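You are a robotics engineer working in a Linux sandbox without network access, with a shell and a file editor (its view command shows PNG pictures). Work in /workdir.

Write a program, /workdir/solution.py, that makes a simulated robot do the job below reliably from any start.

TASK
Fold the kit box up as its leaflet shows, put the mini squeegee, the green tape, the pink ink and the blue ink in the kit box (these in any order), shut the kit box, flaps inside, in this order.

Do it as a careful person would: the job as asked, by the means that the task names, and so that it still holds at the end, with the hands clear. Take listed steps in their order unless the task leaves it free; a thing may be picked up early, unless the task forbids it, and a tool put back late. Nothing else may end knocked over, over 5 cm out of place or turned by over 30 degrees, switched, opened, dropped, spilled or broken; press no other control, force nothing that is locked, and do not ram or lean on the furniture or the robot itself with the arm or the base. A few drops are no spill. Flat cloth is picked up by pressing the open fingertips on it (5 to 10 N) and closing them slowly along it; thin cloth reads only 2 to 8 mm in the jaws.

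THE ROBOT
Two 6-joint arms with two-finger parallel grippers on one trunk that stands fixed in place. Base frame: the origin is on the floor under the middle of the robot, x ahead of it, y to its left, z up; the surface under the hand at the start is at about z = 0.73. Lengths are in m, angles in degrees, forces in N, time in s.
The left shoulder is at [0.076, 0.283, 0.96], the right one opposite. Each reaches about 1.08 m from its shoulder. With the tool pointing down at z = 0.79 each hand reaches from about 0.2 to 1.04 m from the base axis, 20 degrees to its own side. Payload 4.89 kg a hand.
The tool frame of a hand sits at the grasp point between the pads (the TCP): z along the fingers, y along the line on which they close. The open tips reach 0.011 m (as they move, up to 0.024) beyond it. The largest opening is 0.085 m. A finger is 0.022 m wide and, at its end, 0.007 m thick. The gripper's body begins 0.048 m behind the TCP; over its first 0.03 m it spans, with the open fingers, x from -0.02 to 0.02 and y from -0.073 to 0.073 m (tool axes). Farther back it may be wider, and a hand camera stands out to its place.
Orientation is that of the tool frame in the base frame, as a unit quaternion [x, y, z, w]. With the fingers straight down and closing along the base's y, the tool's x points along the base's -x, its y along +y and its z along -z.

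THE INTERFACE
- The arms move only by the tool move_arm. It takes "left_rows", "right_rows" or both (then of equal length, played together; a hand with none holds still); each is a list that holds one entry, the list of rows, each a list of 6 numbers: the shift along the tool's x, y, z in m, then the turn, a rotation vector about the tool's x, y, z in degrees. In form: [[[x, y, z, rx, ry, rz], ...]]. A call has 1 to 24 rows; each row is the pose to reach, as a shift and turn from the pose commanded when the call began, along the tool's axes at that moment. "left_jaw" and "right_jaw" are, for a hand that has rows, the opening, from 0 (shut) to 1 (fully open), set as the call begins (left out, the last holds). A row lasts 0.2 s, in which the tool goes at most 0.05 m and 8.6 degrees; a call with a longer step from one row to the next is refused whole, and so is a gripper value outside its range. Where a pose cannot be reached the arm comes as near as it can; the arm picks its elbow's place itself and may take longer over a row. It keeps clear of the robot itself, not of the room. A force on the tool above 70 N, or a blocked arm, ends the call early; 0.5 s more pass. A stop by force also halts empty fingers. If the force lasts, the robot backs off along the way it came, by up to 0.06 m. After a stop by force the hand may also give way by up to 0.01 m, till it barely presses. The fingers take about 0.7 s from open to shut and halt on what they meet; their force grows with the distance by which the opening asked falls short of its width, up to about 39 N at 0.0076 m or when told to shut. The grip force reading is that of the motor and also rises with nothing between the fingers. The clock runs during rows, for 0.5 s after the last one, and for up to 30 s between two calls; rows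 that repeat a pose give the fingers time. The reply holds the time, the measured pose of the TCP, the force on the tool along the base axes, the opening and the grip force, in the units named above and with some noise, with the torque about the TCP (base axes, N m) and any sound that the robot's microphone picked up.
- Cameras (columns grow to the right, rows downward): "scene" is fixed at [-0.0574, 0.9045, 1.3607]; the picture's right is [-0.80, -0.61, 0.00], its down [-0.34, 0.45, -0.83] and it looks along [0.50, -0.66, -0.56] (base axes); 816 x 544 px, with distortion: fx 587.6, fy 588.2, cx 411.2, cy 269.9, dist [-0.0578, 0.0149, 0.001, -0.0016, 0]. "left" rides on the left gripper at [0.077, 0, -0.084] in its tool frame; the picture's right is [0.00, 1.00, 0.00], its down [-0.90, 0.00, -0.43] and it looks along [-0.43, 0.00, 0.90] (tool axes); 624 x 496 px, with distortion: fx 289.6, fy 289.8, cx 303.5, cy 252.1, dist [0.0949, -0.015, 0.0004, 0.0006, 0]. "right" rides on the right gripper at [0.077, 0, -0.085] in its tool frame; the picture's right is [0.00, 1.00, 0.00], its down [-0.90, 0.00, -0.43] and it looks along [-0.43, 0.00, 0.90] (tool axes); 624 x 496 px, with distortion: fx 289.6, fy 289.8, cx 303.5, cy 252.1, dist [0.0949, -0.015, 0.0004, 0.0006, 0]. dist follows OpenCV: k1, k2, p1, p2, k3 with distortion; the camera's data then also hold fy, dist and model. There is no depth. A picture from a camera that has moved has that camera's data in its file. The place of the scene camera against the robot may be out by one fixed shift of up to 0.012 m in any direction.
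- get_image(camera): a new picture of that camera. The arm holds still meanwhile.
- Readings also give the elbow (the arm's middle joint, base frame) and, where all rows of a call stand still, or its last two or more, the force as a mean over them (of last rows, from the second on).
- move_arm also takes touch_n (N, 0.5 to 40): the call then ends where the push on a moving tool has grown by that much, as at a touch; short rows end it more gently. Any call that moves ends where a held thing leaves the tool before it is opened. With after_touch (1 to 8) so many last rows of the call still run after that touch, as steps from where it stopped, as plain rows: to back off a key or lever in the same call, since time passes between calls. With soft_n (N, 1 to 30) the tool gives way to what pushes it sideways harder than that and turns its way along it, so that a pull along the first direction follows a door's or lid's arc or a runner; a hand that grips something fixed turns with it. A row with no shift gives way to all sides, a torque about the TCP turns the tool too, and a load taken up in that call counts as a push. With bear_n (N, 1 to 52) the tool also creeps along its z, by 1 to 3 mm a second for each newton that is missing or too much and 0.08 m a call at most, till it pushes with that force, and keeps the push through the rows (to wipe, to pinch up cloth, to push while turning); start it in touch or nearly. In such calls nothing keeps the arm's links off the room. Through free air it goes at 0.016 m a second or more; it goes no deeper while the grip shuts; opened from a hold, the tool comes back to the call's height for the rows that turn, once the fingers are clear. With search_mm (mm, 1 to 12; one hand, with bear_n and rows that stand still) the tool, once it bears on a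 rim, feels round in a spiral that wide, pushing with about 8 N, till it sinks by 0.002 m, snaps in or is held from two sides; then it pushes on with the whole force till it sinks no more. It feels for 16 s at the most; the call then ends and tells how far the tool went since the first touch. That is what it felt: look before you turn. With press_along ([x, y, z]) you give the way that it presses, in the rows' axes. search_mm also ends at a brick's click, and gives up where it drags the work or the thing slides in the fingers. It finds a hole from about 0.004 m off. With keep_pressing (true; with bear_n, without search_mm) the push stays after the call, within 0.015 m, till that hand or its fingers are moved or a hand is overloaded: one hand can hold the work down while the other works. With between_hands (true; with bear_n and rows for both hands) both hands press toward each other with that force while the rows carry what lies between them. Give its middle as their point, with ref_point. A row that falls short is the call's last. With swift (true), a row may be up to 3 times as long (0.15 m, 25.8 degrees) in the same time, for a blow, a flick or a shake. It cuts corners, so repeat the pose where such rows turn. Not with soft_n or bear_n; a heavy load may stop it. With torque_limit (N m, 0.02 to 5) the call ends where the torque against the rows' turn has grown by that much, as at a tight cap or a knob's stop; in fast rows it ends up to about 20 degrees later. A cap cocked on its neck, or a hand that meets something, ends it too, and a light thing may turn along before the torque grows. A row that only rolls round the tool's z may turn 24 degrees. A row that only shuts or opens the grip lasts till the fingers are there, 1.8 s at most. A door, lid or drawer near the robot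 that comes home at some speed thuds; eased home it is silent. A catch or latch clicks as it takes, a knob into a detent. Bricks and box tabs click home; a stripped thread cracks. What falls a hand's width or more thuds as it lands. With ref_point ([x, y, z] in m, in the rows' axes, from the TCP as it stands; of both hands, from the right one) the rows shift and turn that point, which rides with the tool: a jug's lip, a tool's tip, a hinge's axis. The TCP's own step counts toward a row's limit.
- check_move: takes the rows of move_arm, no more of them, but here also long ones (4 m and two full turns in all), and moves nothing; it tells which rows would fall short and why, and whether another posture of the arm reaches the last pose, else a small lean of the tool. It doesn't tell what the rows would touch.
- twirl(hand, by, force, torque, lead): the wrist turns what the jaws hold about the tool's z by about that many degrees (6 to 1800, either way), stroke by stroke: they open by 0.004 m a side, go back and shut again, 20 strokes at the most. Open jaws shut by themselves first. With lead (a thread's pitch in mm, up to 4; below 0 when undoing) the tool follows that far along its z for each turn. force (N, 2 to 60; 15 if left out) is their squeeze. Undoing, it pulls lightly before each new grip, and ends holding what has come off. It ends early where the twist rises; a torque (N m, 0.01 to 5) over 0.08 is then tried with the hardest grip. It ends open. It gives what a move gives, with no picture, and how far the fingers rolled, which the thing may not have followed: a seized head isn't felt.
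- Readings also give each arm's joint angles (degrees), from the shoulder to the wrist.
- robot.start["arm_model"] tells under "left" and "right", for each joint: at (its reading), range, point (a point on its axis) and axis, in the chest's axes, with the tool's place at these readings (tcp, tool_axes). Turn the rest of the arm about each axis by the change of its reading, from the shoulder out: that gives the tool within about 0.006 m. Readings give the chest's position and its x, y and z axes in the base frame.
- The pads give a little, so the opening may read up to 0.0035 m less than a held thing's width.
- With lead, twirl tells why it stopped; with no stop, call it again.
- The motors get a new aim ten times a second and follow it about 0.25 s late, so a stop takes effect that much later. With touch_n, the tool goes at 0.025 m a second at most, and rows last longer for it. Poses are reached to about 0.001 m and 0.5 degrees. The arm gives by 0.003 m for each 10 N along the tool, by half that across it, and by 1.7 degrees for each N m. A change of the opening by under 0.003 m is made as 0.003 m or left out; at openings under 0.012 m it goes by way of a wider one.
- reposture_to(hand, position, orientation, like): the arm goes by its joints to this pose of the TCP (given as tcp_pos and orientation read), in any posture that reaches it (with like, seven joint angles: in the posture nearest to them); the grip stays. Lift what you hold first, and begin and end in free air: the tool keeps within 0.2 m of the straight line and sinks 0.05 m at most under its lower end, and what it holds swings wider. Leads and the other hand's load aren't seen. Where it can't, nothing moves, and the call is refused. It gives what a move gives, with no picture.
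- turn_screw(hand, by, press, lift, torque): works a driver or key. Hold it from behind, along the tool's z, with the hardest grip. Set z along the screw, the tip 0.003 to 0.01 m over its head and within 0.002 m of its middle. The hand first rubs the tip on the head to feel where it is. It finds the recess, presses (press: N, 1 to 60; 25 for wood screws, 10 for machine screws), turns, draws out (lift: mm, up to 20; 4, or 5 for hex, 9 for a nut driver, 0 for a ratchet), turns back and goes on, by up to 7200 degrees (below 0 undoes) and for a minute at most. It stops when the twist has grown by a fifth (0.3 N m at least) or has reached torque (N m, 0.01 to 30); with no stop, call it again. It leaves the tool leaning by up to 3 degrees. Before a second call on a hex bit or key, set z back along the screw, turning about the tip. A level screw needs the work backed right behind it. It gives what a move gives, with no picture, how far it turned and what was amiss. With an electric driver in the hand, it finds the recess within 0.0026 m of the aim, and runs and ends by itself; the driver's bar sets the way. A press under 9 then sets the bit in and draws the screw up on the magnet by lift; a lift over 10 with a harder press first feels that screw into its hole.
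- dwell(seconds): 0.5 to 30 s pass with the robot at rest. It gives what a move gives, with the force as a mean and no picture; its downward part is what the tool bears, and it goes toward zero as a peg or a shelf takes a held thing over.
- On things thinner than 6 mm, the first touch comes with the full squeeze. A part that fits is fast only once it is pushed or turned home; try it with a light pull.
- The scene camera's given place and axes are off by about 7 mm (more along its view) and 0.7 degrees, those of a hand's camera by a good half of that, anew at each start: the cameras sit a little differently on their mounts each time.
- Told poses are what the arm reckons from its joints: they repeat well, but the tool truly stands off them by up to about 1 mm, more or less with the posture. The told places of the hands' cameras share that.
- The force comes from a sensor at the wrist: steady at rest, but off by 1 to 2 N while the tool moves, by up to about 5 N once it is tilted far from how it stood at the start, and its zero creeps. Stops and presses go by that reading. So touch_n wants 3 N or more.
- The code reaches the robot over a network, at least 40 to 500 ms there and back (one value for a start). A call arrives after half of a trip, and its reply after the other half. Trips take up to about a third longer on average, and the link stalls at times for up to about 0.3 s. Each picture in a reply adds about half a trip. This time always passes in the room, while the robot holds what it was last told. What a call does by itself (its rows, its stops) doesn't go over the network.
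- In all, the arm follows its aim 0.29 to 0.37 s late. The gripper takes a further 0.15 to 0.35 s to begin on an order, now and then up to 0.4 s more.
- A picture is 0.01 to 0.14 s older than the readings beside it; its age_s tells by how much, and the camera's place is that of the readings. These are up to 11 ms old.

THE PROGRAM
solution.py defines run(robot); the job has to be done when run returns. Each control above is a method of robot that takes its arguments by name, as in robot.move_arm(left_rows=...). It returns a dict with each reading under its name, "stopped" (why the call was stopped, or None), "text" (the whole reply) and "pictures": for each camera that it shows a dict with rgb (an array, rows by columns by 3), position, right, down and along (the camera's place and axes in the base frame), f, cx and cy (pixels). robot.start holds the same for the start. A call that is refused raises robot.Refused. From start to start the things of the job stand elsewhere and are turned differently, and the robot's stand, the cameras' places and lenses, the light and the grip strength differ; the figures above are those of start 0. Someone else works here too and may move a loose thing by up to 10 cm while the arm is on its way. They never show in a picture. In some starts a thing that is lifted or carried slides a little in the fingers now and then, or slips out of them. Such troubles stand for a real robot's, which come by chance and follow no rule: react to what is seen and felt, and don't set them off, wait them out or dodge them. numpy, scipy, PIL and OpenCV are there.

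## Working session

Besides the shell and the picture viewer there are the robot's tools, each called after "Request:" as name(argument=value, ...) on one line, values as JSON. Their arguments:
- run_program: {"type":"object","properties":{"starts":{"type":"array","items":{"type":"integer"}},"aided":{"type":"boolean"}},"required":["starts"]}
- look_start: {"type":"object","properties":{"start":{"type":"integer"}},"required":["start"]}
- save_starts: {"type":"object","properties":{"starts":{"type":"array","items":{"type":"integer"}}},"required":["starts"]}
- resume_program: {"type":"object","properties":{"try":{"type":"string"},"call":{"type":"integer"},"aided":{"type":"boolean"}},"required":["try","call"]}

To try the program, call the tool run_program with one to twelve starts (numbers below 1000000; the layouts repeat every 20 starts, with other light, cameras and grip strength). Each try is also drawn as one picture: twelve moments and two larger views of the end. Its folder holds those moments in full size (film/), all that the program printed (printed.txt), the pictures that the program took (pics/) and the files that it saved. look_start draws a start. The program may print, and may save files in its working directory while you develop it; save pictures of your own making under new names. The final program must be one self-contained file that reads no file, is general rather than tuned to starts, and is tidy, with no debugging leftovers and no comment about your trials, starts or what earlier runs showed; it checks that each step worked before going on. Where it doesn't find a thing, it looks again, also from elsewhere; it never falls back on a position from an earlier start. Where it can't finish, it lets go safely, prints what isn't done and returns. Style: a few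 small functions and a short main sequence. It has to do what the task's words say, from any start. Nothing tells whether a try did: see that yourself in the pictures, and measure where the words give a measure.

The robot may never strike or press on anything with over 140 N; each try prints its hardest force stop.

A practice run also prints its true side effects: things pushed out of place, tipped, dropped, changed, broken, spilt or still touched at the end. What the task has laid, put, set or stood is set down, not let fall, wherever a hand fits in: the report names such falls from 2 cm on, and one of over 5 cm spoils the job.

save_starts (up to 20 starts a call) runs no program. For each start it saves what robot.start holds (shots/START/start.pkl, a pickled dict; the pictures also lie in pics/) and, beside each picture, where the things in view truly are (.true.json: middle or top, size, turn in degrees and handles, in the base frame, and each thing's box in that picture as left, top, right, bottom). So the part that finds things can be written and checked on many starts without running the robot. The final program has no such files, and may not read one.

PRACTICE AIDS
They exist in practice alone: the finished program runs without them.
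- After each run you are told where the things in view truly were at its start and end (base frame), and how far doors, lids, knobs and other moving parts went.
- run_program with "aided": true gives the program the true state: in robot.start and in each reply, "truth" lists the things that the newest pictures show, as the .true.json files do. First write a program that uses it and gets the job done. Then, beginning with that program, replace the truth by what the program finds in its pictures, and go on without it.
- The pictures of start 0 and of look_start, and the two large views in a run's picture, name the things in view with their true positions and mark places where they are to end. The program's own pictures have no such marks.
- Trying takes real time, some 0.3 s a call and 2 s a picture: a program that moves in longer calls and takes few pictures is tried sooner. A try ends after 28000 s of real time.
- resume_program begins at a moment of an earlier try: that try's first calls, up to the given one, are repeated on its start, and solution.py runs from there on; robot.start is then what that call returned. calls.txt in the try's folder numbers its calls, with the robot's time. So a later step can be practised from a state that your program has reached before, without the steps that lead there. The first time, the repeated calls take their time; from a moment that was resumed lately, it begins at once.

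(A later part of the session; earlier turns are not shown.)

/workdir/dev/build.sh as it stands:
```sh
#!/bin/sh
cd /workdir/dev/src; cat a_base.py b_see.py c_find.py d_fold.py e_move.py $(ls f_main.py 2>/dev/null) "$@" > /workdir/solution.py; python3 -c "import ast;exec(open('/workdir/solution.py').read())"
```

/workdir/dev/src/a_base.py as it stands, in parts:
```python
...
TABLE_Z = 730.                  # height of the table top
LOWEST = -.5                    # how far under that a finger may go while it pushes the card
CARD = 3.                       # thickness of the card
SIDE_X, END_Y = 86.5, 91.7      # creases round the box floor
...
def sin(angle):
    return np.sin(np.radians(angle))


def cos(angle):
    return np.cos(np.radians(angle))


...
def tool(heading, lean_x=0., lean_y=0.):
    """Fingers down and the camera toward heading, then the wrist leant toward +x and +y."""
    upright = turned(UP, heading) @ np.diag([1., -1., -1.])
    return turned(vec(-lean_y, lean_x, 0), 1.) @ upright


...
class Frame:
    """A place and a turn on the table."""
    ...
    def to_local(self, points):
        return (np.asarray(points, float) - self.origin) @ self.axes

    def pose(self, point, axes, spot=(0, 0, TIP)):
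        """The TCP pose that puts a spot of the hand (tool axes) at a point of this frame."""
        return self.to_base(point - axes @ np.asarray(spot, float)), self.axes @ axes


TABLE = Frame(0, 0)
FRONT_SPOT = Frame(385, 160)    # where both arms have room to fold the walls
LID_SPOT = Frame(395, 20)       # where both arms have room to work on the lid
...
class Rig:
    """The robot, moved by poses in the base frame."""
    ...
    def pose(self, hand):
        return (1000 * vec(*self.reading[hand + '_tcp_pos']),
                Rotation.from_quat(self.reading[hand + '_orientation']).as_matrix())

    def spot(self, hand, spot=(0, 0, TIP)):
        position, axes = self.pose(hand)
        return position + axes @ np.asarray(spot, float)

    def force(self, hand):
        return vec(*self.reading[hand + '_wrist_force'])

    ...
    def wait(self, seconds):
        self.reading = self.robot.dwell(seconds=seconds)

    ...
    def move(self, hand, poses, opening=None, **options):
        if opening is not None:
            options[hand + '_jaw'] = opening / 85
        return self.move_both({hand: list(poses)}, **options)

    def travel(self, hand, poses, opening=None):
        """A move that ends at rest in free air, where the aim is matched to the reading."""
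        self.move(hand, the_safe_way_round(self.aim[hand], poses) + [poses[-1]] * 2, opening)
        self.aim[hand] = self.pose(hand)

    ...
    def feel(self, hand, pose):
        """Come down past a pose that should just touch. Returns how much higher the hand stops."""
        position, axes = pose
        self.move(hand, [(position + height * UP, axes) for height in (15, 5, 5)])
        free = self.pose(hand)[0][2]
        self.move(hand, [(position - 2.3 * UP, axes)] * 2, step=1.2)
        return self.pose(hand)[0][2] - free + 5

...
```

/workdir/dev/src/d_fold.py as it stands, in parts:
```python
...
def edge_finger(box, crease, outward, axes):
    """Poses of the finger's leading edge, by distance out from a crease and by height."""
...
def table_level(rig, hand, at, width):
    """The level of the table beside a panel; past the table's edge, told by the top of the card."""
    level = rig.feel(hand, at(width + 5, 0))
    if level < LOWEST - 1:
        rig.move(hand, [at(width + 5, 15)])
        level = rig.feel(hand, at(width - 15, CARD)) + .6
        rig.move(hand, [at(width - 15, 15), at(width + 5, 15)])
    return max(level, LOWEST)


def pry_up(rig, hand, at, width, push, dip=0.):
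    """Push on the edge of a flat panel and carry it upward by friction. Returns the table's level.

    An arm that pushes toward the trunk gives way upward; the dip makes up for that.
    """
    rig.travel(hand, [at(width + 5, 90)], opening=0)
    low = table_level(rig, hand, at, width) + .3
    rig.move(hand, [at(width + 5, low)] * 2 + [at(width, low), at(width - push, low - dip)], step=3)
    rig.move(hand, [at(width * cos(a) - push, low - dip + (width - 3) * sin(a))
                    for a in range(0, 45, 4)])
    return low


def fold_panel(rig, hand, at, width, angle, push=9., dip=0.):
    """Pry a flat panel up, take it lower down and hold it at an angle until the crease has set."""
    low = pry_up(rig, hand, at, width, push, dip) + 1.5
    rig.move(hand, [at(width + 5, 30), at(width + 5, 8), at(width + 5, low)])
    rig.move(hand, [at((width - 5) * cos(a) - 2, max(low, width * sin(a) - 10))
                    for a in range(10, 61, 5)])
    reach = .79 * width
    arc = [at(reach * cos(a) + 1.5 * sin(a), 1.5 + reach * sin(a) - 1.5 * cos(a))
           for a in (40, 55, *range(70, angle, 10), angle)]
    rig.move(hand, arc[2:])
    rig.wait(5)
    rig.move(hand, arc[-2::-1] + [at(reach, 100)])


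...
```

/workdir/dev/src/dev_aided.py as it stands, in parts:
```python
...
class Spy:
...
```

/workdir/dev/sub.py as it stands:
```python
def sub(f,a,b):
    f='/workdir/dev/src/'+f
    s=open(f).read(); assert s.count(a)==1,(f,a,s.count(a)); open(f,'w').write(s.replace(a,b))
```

```bash
cd /workdir/dev && python3 margins.py 2>&1 | cut -c1-62 | head -20 | paste - - ; cat > /tmp/run.py <<'EOF'
def run(robot):
    rig=Rig(Spy(robot)); RIG.append(rig); rig.robot.get_image(camera='right')
    axes = tool(180, 0, -20); hand='right'; width=48.5
    rig.travel('right', [Frame(384,161).pose((-100, -130, 110), axes)])
    for extra,dip in ((3,0),(2.5,1),(2,1),(1.6,1),(1.3,1),(1,1),(2,0),(1.5,0),(1,0)):
        k=rig.robot.T['kit box']; box=rig.box=Frame(1000*k['centre'][0]-.5,1000*k['centre'][1],k['yaw'])
        at = edge_finger(box, (-SIDE_X, -5), (-1, 0), axes)
        rig.travel(hand, [at(width + 5, 40)], opening=0)
        lv=rig.feel(hand, at(width - 15, CARD)); zc=box.to_local(rig.spot(hand))[2]
        rig.move(hand, [at(width - 15, 15), at(width + 6, 15)])
        low=lv+extra
        rig.move(hand, [at(width + 6, low)] * 2 + [at(width, low), at(width - 9, low - dip)], step=3)
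        p=box.to_local(rig.spot(hand)); f=rig.force(hand).round()
        rig.move(hand, [at(width * cos(a) - 9, low - dip + (width - 3) * sin(a)) for a in range(0, 17, 4)])
        rig.robot.get_image(camera='right')
        print(extra,dip,'lv %.1f zc %.1f'%(lv,zc),p,f,'angle',rig.robot.T['kit box left side']['now'],rig.force(hand).round())
        rig.move(hand,[at(width+12,14),at(width+12,40),at(width-10,40)]); rig.move(hand,[at(width-10,1)],step=10); rig.wait(2); rig.move(hand,[at(width-10,40)])
        rig.robot.get_image(camera='right')
EOF
./build.sh dev_aided.py /tmp/run.py
```

```text
0 box(509,303,7) minx352 gap31 | side finger d150 | nook(438,1	1 box(319,99,-1) minx182 gap133 | side finger d52 | nook(225,-
2 box(511,113,-7) minx363 gap34 | side finger d155 | nook(401,	3 box(437,188,-19) minx270 gap24 | side finger d108 | nook(299
4 box(347,256,-15) minx185 gap55 | side finger d35 | nook(218,	5 box(399,189,13) minx215 gap85 | side finger d121 | nook(346,
6 box(483,152,-12) minx326 gap78 | side finger d177 | nook(361	7 box(388,268,16) minx191 gap77 | side finger d90 | nook(345,8
8 box(406,47,1) minx269 gap87 | side finger d83 | nook(318,-11	9 box(474,107,-29) minx294 gap1097 | side finger d1266 | nook(
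10 box(380,193,-17) minx215 gap95 | side finger d77 | nook(246	11 box(406,263,4) minx264 gap110 | side finger d123 | nook(326
12 box(472,274,29) minx224 gap7 | side finger d119 | nook(470,	13 box(484,168,-21) minx314 gap64 | side finger d201 | nook(34
14 box(366,242,-9) minx215 gap88 | side finger d114 | nook(251	15 box(347,116,-17) minx182 gap16 | side finger d38 | nook(213
16 box(456,87,-9) minx305 gap36 | side finger d143 | nook(341,	17 box(396,226,6) minx244 gap57 | side finger d70 | nook(322,5
18 box(354,333,-10) minx201 gap125 | side finger d107 | nook(2	19 box(475,211,13) minx291 gap41 | side finger d131 | nook(422
```

Request:
resume_program(try="090_start200", call=72, aided=true)

```text
start 200: the program ran to its end; ended at 311 s after 110 calls; force stops 0; side effects: kit is still touched; picture: runs/097_start200/film.png
truly, at the start (base frame, m): kit box middle [0.509, 0.303, 0.731], turned 7.0 degrees; mini squeegee middle [0.4, 0.052, 0.739], turned 3.0 degrees; kit box inside top [0.509, 0.305, 0.733], turned 7.0 degrees; pink ink middle [0.477, -0.145, 0.744], turned 95.0 degrees; blue ink middle [0.64, -0.037, 0.744], turned 37.0 degrees; kit box right back ear middle [0.604, 0.431, 0.731], turned to 0.0 degrees (shut 90.0, open 0.0); kit box right lid wing middle [0.58, 0.543, 0.731], turned to 0.0 degrees (shut 90.0, open 0.0); kit box back wall middle [0.495, 0.418, 0.731], turned to -0.0 degrees (shut 90.0, open 0.0); kit box right side middle [0.619, 0.317, 0.731], turned to 0.0 degrees (shut 90.0, open 0.0); box leaflet middle [0.789, 0.256, 0.863], turned -94.0 degrees; kit box lid middle [0.481, 0.527, 0.731], turned to 0.0 degrees (shut 90.0, open 0.0); kit box lid flap middle [0.467, 0.632, 0.731], turned to 0.0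 degrees (shut 90.0, open 0.0); kit box left back ear middle [0.385, 0.403, 0.731], turned to 0.0 degrees (shut 90.0, open 0.0); letter i block middle [0.555, -0.3, 0.742], turned -110.0 degrees; kit box left lid wing middle [0.38, 0.518, 0.731], turned to 0.0 degrees (shut 90.0, open 0.0); kit box right front ear middle [0.634, 0.2, 0.731], turned to -0.0 degrees (shut 90.0, open 0.0)
truly, at the end (base frame, m): kit box middle [0.39, 0.161, 0.731], turned 0.0 degrees; mini squeegee middle [0.385, -0.159, 0.739], turned 90.0 degrees; kit box inside top [0.39, 0.163, 0.733], turned 0.0 degrees; green tape middle [0.333, -0.276, 0.739], turned -151.0 degrees; pink ink middle [0.477, -0.145, 0.744], turned 95.0 degrees; blue ink middle [0.64, -0.037, 0.744], turned 37.0 degrees; kit box left side middle [0.28, 0.161, 0.731], turned to 0.1 degrees (shut 90.0, open 0.0); kit box right side middle [0.48, 0.161, 0.755], turned to 82.1 degrees (shut 90.0, open 0.0); kit box back wall middle [0.39, 0.277, 0.732], turned to 0.3 degrees (shut 90.0, open 0.0); kit box left front ear middle [0.28, 0.043, 0.732], turned to 0.4 degrees (shut 90.0, open 0.0); kit box front wall middle [0.391, 0.045, 0.732], turned to 0.0 degrees (shut 90.0, open 0.0); kit box right back ear middle [0.482, 0.276, 0.755], turned to -3.6 degrees (shut 90.0, open 0.0); kit box left back ear middle [0.28, 0.276, 0.732], turned to 0.5 degrees (shut 90.0, open 0.0); kit box wall top middle [0.391, 0.018, 0.732], turned to -0.1 degrees (shut 90.0, open 0.0); kit box right front ear middle [0.482, 0.044, 0.755], turned to -3.6 degrees (shut 90.0, open 0.0); kit box inner wall middle [0.391, -0.009, 0.732], turned to 0.1 degrees (shut 90.0, open 0.0)
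truly, parts that move: kit box right back ear turns from 90 (shut) to 0 (open) degrees: 0 at the start, -3.7 to 0 on the way, -3.6 at the end; kit box right lid wing turns from 90 (shut) to 0 (open) degrees: 0 at the start, 0 to 0 on the way, 0 at the end; kit box back wall turns from 90 (shut) to 0 (open) degrees: -0 at the start, -0 to 0.3 on the way, 0.3 at the end; kit box right side turns from 90 (shut) to 0 (open) degrees: 0 at the start, 0 to 82.3 on the way, 82.1 at the end; kit box lid turns from 90 (shut) to 0 (open) degrees: 0 at the start, 0 to 0 on the way, 0 at the end; kit box lid flap turns from 90 (shut) to 0 (open) degrees: 0 at the start, 0 to 0 on the way, 0 at the end; kit box left back ear turns from 90 (shut) to 0 (open) degrees: 0 at the start, 0 to 0.5 on the way, 0.5 at the end; kit box left lid wing turns from 90 (shut) to 0 (open) degrees: 0 at the start, 0 to 0 on the way, 0 at the end
3 0 lv 0.4 zc 4.0 [-136.9   -5.4    4.6] [-3. -1.  2.] angle 0.1 [-1. -0.  0.]
2.5 1 lv 0.1 zc 4.5 [-144.1   -4.9    3.2] [-19.  -1.   3.] angle 0.4 [-1. -1. -1.]
2 1 lv -0.6 zc 3.9 [-144.6   -4.9    2.4] [-21.  -2.   6.] angle 12.0 [-19.   0.  -1.]
1.6 1 lv -0.1 zc 3.9 [-144.7   -5.1    2.5] [-21.  -1.   5.] angle 12.6 [-19.   1.  -1.]
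1.3 1 lv -0.4 zc 4.2 [-144.8   -5.4    2.2] [-22.   1.   5.] angle 12.3 [-20.  -0.  -0.]
1 1 lv -0.2 zc 4.1 [-144.8   -5.2    1.8] [-19.   1.   5.] angle 12.8 [-21.   2.  -2.]
2 0 lv 0.0 zc 3.9 [-143.7   -5.     3.2] [-21.  -1.   2.] angle 0.4 [-1. -0. -1.]
1.5 0 lv 0.1 zc 3.9 [-144.9   -5.2    2.5] [-21.  -2.   3.] angle 13.6 [-20.  -1.  -1.]
1 0 lv -0.2 zc 4.1 [-144.4   -5.7    1.5] [-21.  -1.   4.] angle 13.7 [-20.   0.  -1.]
```

```bash
cd /workdir/dev && cat > /tmp/ed.py <<'EOF'
import sys; sys.path.insert(0,'/workdir/dev')
from sub import sub
sub('a_base.py','''LOWEST = -.5                    # how far under that a finger may go while it pushes the card
''','''LOWEST = -.5                    # the least level, from there, at which a finger feels the table
''')
sub('a_base.py','FRONT_SPOT = Frame(385, 160)','FRONT_SPOT = Frame(390, 160)')
sub('d_fold.py','''    """The level of the table beside a panel; past the table's edge, told by the top of the card."""
    level = rig.feel(hand, at(width + 5, 0))
    if level < LOWEST - 1:
        rig.move(hand, [at(width + 5, 15)])
        level = rig.feel(hand, at(width - 15, CARD)) + .6
        rig.move(hand, [at(width - 15, 15), at(width + 5, 15)])
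    return max(level, LOWEST)
''','''    """The level of the table beside a panel, and the height at which to come up to the panel.

    A finger that is past the table's edge goes by the top of the card, and keeps over that edge.
    """
    level = rig.feel(hand, at(width + 5, 0))
    if level > LOWEST - 1:
        level = max(level, LOWEST)
        return level, level + .3
    rig.move(hand, [at(width + 5, 15)])
    level = max(rig.feel(hand, at(width - 15, CARD)), LOWEST - 1)
    rig.move(hand, [at(width - 15, 15), at(width + 5, 15)])
    return level, level + 1.5
''')
sub('d_fold.py','''    low = table_level(rig, hand, at, width) + .3
    rig.move(hand, [at(width + 5, low)] * 2 + [at(width, low), at(width - push, low - dip)], step=3)
    rig.move(hand, [at(width * cos(a) - push, low - dip + (width - 3) * sin(a))
                    for a in range(0, 45, 4)])
    return low
''','''    level, entry = table_level(rig, hand, at, width)
    low = level + .3 - dip
    rig.move(hand, [at(width + 5, entry)] * 2 + [at(width, entry), at(width - push, low)], step=3)
    rig.move(hand, [at(width * cos(a) - push, low + (width - 3) * sin(a)) for a in range(0, 45, 4)])
    return level
''')
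sub('d_fold.py','''    low = pry_up(rig, hand, at, width, push, dip) + 1.5
''','''    low = pry_up(rig, hand, at, width, push, dip) + 1.8
''')
EOF
python3 /tmp/ed.py; cat > /tmp/run.py <<'EOF'
def run(robot):
    rig=Rig(Spy(robot)); RIG.append(rig); rig.robot.get_image(camera='right')
    axes = tool(180, 0, -20); hand='right'; width=48.5; push=9
    k=rig.robot.T['kit box']; x0=1000*k['centre'][0]
    rig.travel('right', [Frame(384,161).pose((-100, -130, 110), axes)])
    for n in range(9):
        k=rig.robot.T['kit box']; box=rig.box=Frame(1000*k['centre'][0],1000*k['centre'][1],k['yaw'])
        at0 = edge_finger(box, (-SIDE_X, -5), (-1, 0), axes); sh=box.origin[0]-383
        at=lambda o,u: at0(o+sh*(o>=width+5),u)
        rig.travel(hand, [at(width + 5, 40)], opening=0)
        level, entry = table_level(rig, hand, at, width)
        low = level + .3
        rig.move(hand, [at(width + 5, entry)] * 2 + [at(width, entry), at(width - push, low)], step=3)
        p=box.to_local(rig.spot(hand)); f=rig.force(hand).round()
        rig.move(hand, [at(width * cos(a) - 9, low + (width - 3) * sin(a)) for a in range(0, 17, 4)])
        rig.robot.get_image(camera='right')
        print('x %.0f level %.1f entry %.1f'%(box.origin[0],level,entry),p,f,'angle',rig.robot.T['kit box left side']['now'])
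        rig.move(hand,[at0(width+12,14),at0(width+12,40),at0(width-10,40)]); rig.move(hand,[at0(width-10,1)],step=10); rig.wait(2); rig.move(hand,[at0(width-10,40)])
        rig.robot.get_image(camera='right')
EOF
./build.sh dev_aided.py /tmp/run.py; awk 'length>100' src/[a-f]_*.py
```

```text
(no output)
```

Request:
resume_program(try="090_start200", call=72, aided=true)

```text
start 200: the program ran to its end; ended at 352 s after 137 calls; force stops 0; side effects: kit is still touched; picture: runs/098_start200/film.png
truly, at the start (base frame, m): kit box middle [0.509, 0.303, 0.731], turned 7.0 degrees; mini squeegee middle [0.4, 0.052, 0.739], turned 3.0 degrees; kit box inside top [0.509, 0.305, 0.733], turned 7.0 degrees; pink ink middle [0.477, -0.145, 0.744], turned 95.0 degrees; blue ink middle [0.64, -0.037, 0.744], turned 37.0 degrees; kit box right back ear middle [0.604, 0.431, 0.731], turned to 0.0 degrees (shut 90.0, open 0.0); kit box right lid wing middle [0.58, 0.543, 0.731], turned to 0.0 degrees (shut 90.0, open 0.0); kit box back wall middle [0.495, 0.418, 0.731], turned to -0.0 degrees (shut 90.0, open 0.0); kit box right side middle [0.619, 0.317, 0.731], turned to 0.0 degrees (shut 90.0, open 0.0); box leaflet middle [0.789, 0.256, 0.863], turned -94.0 degrees; kit box lid middle [0.481, 0.527, 0.731], turned to 0.0 degrees (shut 90.0, open 0.0); kit box lid flap middle [0.467, 0.632, 0.731], turned to 0.0 degrees (shut 90.0, open 0.0); kit box left back ear middle [0.385, 0.403, 0.731], turned to 0.0 degrees (shut 90.0, open 0.0); letter i block middle [0.555, -0.3, 0.742], turned -110.0 degrees; kit box left lid wing middle [0.38, 0.518, 0.731], turned to 0.0 degrees (shut 90.0, open 0.0); kit box right front ear middle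 [0.634, 0.2, 0.731], turned to -0.0 degrees (shut 90.0, open 0.0)
truly, at the end (base frame, m): kit box middle [0.392, 0.161, 0.731], turned 0.0 degrees; mini squeegee middle [0.385, -0.159, 0.739], turned 90.0 degrees; kit box inside top [0.392, 0.163, 0.733], turned 0.0 degrees; green tape middle [0.333, -0.276, 0.739], turned -151.0 degrees; pink ink middle [0.477, -0.145, 0.744], turned 95.0 degrees; blue ink middle [0.64, -0.037, 0.744], turned 37.0 degrees; kit box left side middle [0.281, 0.161, 0.731], turned to 0.1 degrees (shut 90.0, open 0.0); kit box right side middle [0.481, 0.161, 0.755], turned to 82.1 degrees (shut 90.0, open 0.0); kit box back wall middle [0.391, 0.277, 0.732], turned to 0.3 degrees (shut 90.0, open 0.0); kit box left front ear middle [0.282, 0.043, 0.732], turned to 0.4 degrees (shut 90.0, open 0.0); kit box front wall middle [0.392, 0.045, 0.732], turned to 0.0 degrees (shut 90.0, open 0.0); kit box right back ear middle [0.483, 0.277, 0.755], turned to -3.6 degrees (shut 90.0, open 0.0); kit box left back ear middle [0.281, 0.276, 0.732], turned to 0.5 degrees (shut 90.0, open 0.0); kit box wall top middle [0.392, 0.018, 0.732], turned to -0.1 degrees (shut 90.0, open 0.0); kit box right front ear middle [0.484, 0.044, 0.755], turned to -3.6 degrees (shut 90.0, open 0.0); kit box inner wall middle [0.392, -0.009, 0.732], turned to 0.1 degrees (shut 90.0, open 0.0)
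truly, parts that move: kit box right back ear turns from 90 (shut) to 0 (open) degrees: 0 at the start, -3.7 to 0 on the way, -3.6 at the end; kit box right lid wing turns from 90 (shut) to 0 (open) degrees: 0 at the start, 0 to 0 on the way, 0 at the end; kit box back wall turns from 90 (shut) to 0 (open) degrees: -0 at the start, -0 to 0.3 on the way, 0.3 at the end; kit box right side turns from 90 (shut) to 0 (open) degrees: 0 at the start, 0 to 82.3 on the way, 82.1 at the end; kit box lid turns from 90 (shut) to 0 (open) degrees: 0 at the start, 0 to 0 on the way, 0 at the end; kit box lid flap turns from 90 (shut) to 0 (open) degrees: 0 at the start, 0 to 0 on the way, 0 at the end; kit box left back ear turns from 90 (shut) to 0 (open) degrees: 0 at the start, 0 to 0.5 on the way, 0.5 at the end; kit box left lid wing turns from 90 (shut) to 0 (open) degrees: 0 at the start, 0 to 0 on the way, 0 at the end
x 384 level -0.2 entry 1.3 [-144.    -5.1    2. ] [-19.  -2.   5.] angle 12.5
x 386 level 0.0 entry 1.5 [-144.5   -4.7    1.9] [-18.   0.   4.] angle 12.1
x 387 level 0.0 entry 1.5 [-144.7   -5.     2.4] [-20.  -2.   5.] angle 12.0
x 389 level 0.4 entry 1.9 [-144.5   -5.4    2.6] [-24.  -0.   5.] angle 12.8
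x 390 level -0.2 entry 1.3 [-145.    -4.6    2.3] [-22.  -1.   4.] angle 12.0
x 390 level -0.6 entry 0.9 [-144.7   -4.     1.9] [-20.   2.   5.] angle 11.8
x 391 level 0.2 entry 1.7 [-145.4   -4.7    1.9] [-23.   1.   4.] angle 12.7
x 391 level -0.3 entry 1.2 [-145.    -5.6    1.8] [-22.  -2.   6.] angle 12.6
x 391 level 0.2 entry 1.7 [-144.7   -5.2    2.3] [-22.  -1.   6.] angle 12.8
```

```bash
cd /workdir/dev && ./build.sh && cd .. && md5sum solution.py && wc -l solution.py && awk 'length>100' solution.py && diff dev/final_af9c.py solution.py; cp solution.py dev/final_v2.py
```

```text
5226f45cd3b34e4a8c448b1729acd6b9  solution.py
1195 solution.py
24a25
> LOWEST = -.5                    # the least level, from there, at which a finger feels the table
93c94
< FRONT_SPOT = Frame(385, 160)    # where both arms have room to fold the walls
---
> FRONT_SPOT = Frame(390, 160)    # where both arms have room to fold the walls
219,220c220,221
<     def feel_table(self, hand, pose):
<         """Come down to a pose that should just touch the table. Returns how much higher that is."""
---
>     def feel(self, hand, pose):
>         """Come down past a pose that should just touch. Returns how much higher the hand stops."""
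225c226
<         return max(self.pose(hand)[0][2] - free + 5, -.5)     # the finger may be past the edge
---
>         return self.pose(hand)[0][2] - free + 5
554a556,570
> def table_level(rig, hand, at, width):
>     """The level of the table beside a panel, and the height at which to come up to the panel.
> 
>     A finger that is past the table's edge goes by the top of the card, and keeps over that edge.
>     """
>     level = rig.feel(hand, at(width + 5, 0))
>     if level > LOWEST - 1:
>         level = max(level, LOWEST)
>         return level, level + .3
>     rig.move(hand, [at(width + 5, 15)])
>     level = max(rig.feel(hand, at(width - 15, CARD)), LOWEST - 1)
>     rig.move(hand, [at(width - 15, 15), at(width + 5, 15)])
>     return level, level + 1.5
> 
> 
561,565c577,581
<     low = rig.feel_table(hand, at(width + 5, 0)) + .3
<     rig.move(hand, [at(width + 5, low)] * 2 + [at(width, low), at(width - push, low - dip)], step=3)
<     rig.move(hand, [at(width * cos(a) - push, low - dip + (width - 3) * sin(a))
<                     for a in range(0, 45, 4)])
<     return low
---
>     level, entry = table_level(rig, hand, at, width)
>     low = level + .3 - dip
>     rig.move(hand, [at(width + 5, entry)] * 2 + [at(width, entry), at(width - push, low)], step=3)
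>     rig.move(hand, [at(width * cos(a) - push, low + (width - 3) * sin(a)) for a in range(0, 45, 4)])
>     return level
570c586
<     low = pry_up(rig, hand, at, width, push, dip) + 1.5
---
>     low = pry_up(rig, hand, at, width, push, dip) + 1.8
962c978
<         low[hand] = rig.feel_table(hand, cage(hand, box, 9, 0)) + .8
---
>         low[hand] = max(rig.feel(hand, cage(hand, box, 9, 0)), LOWEST) + .8
```

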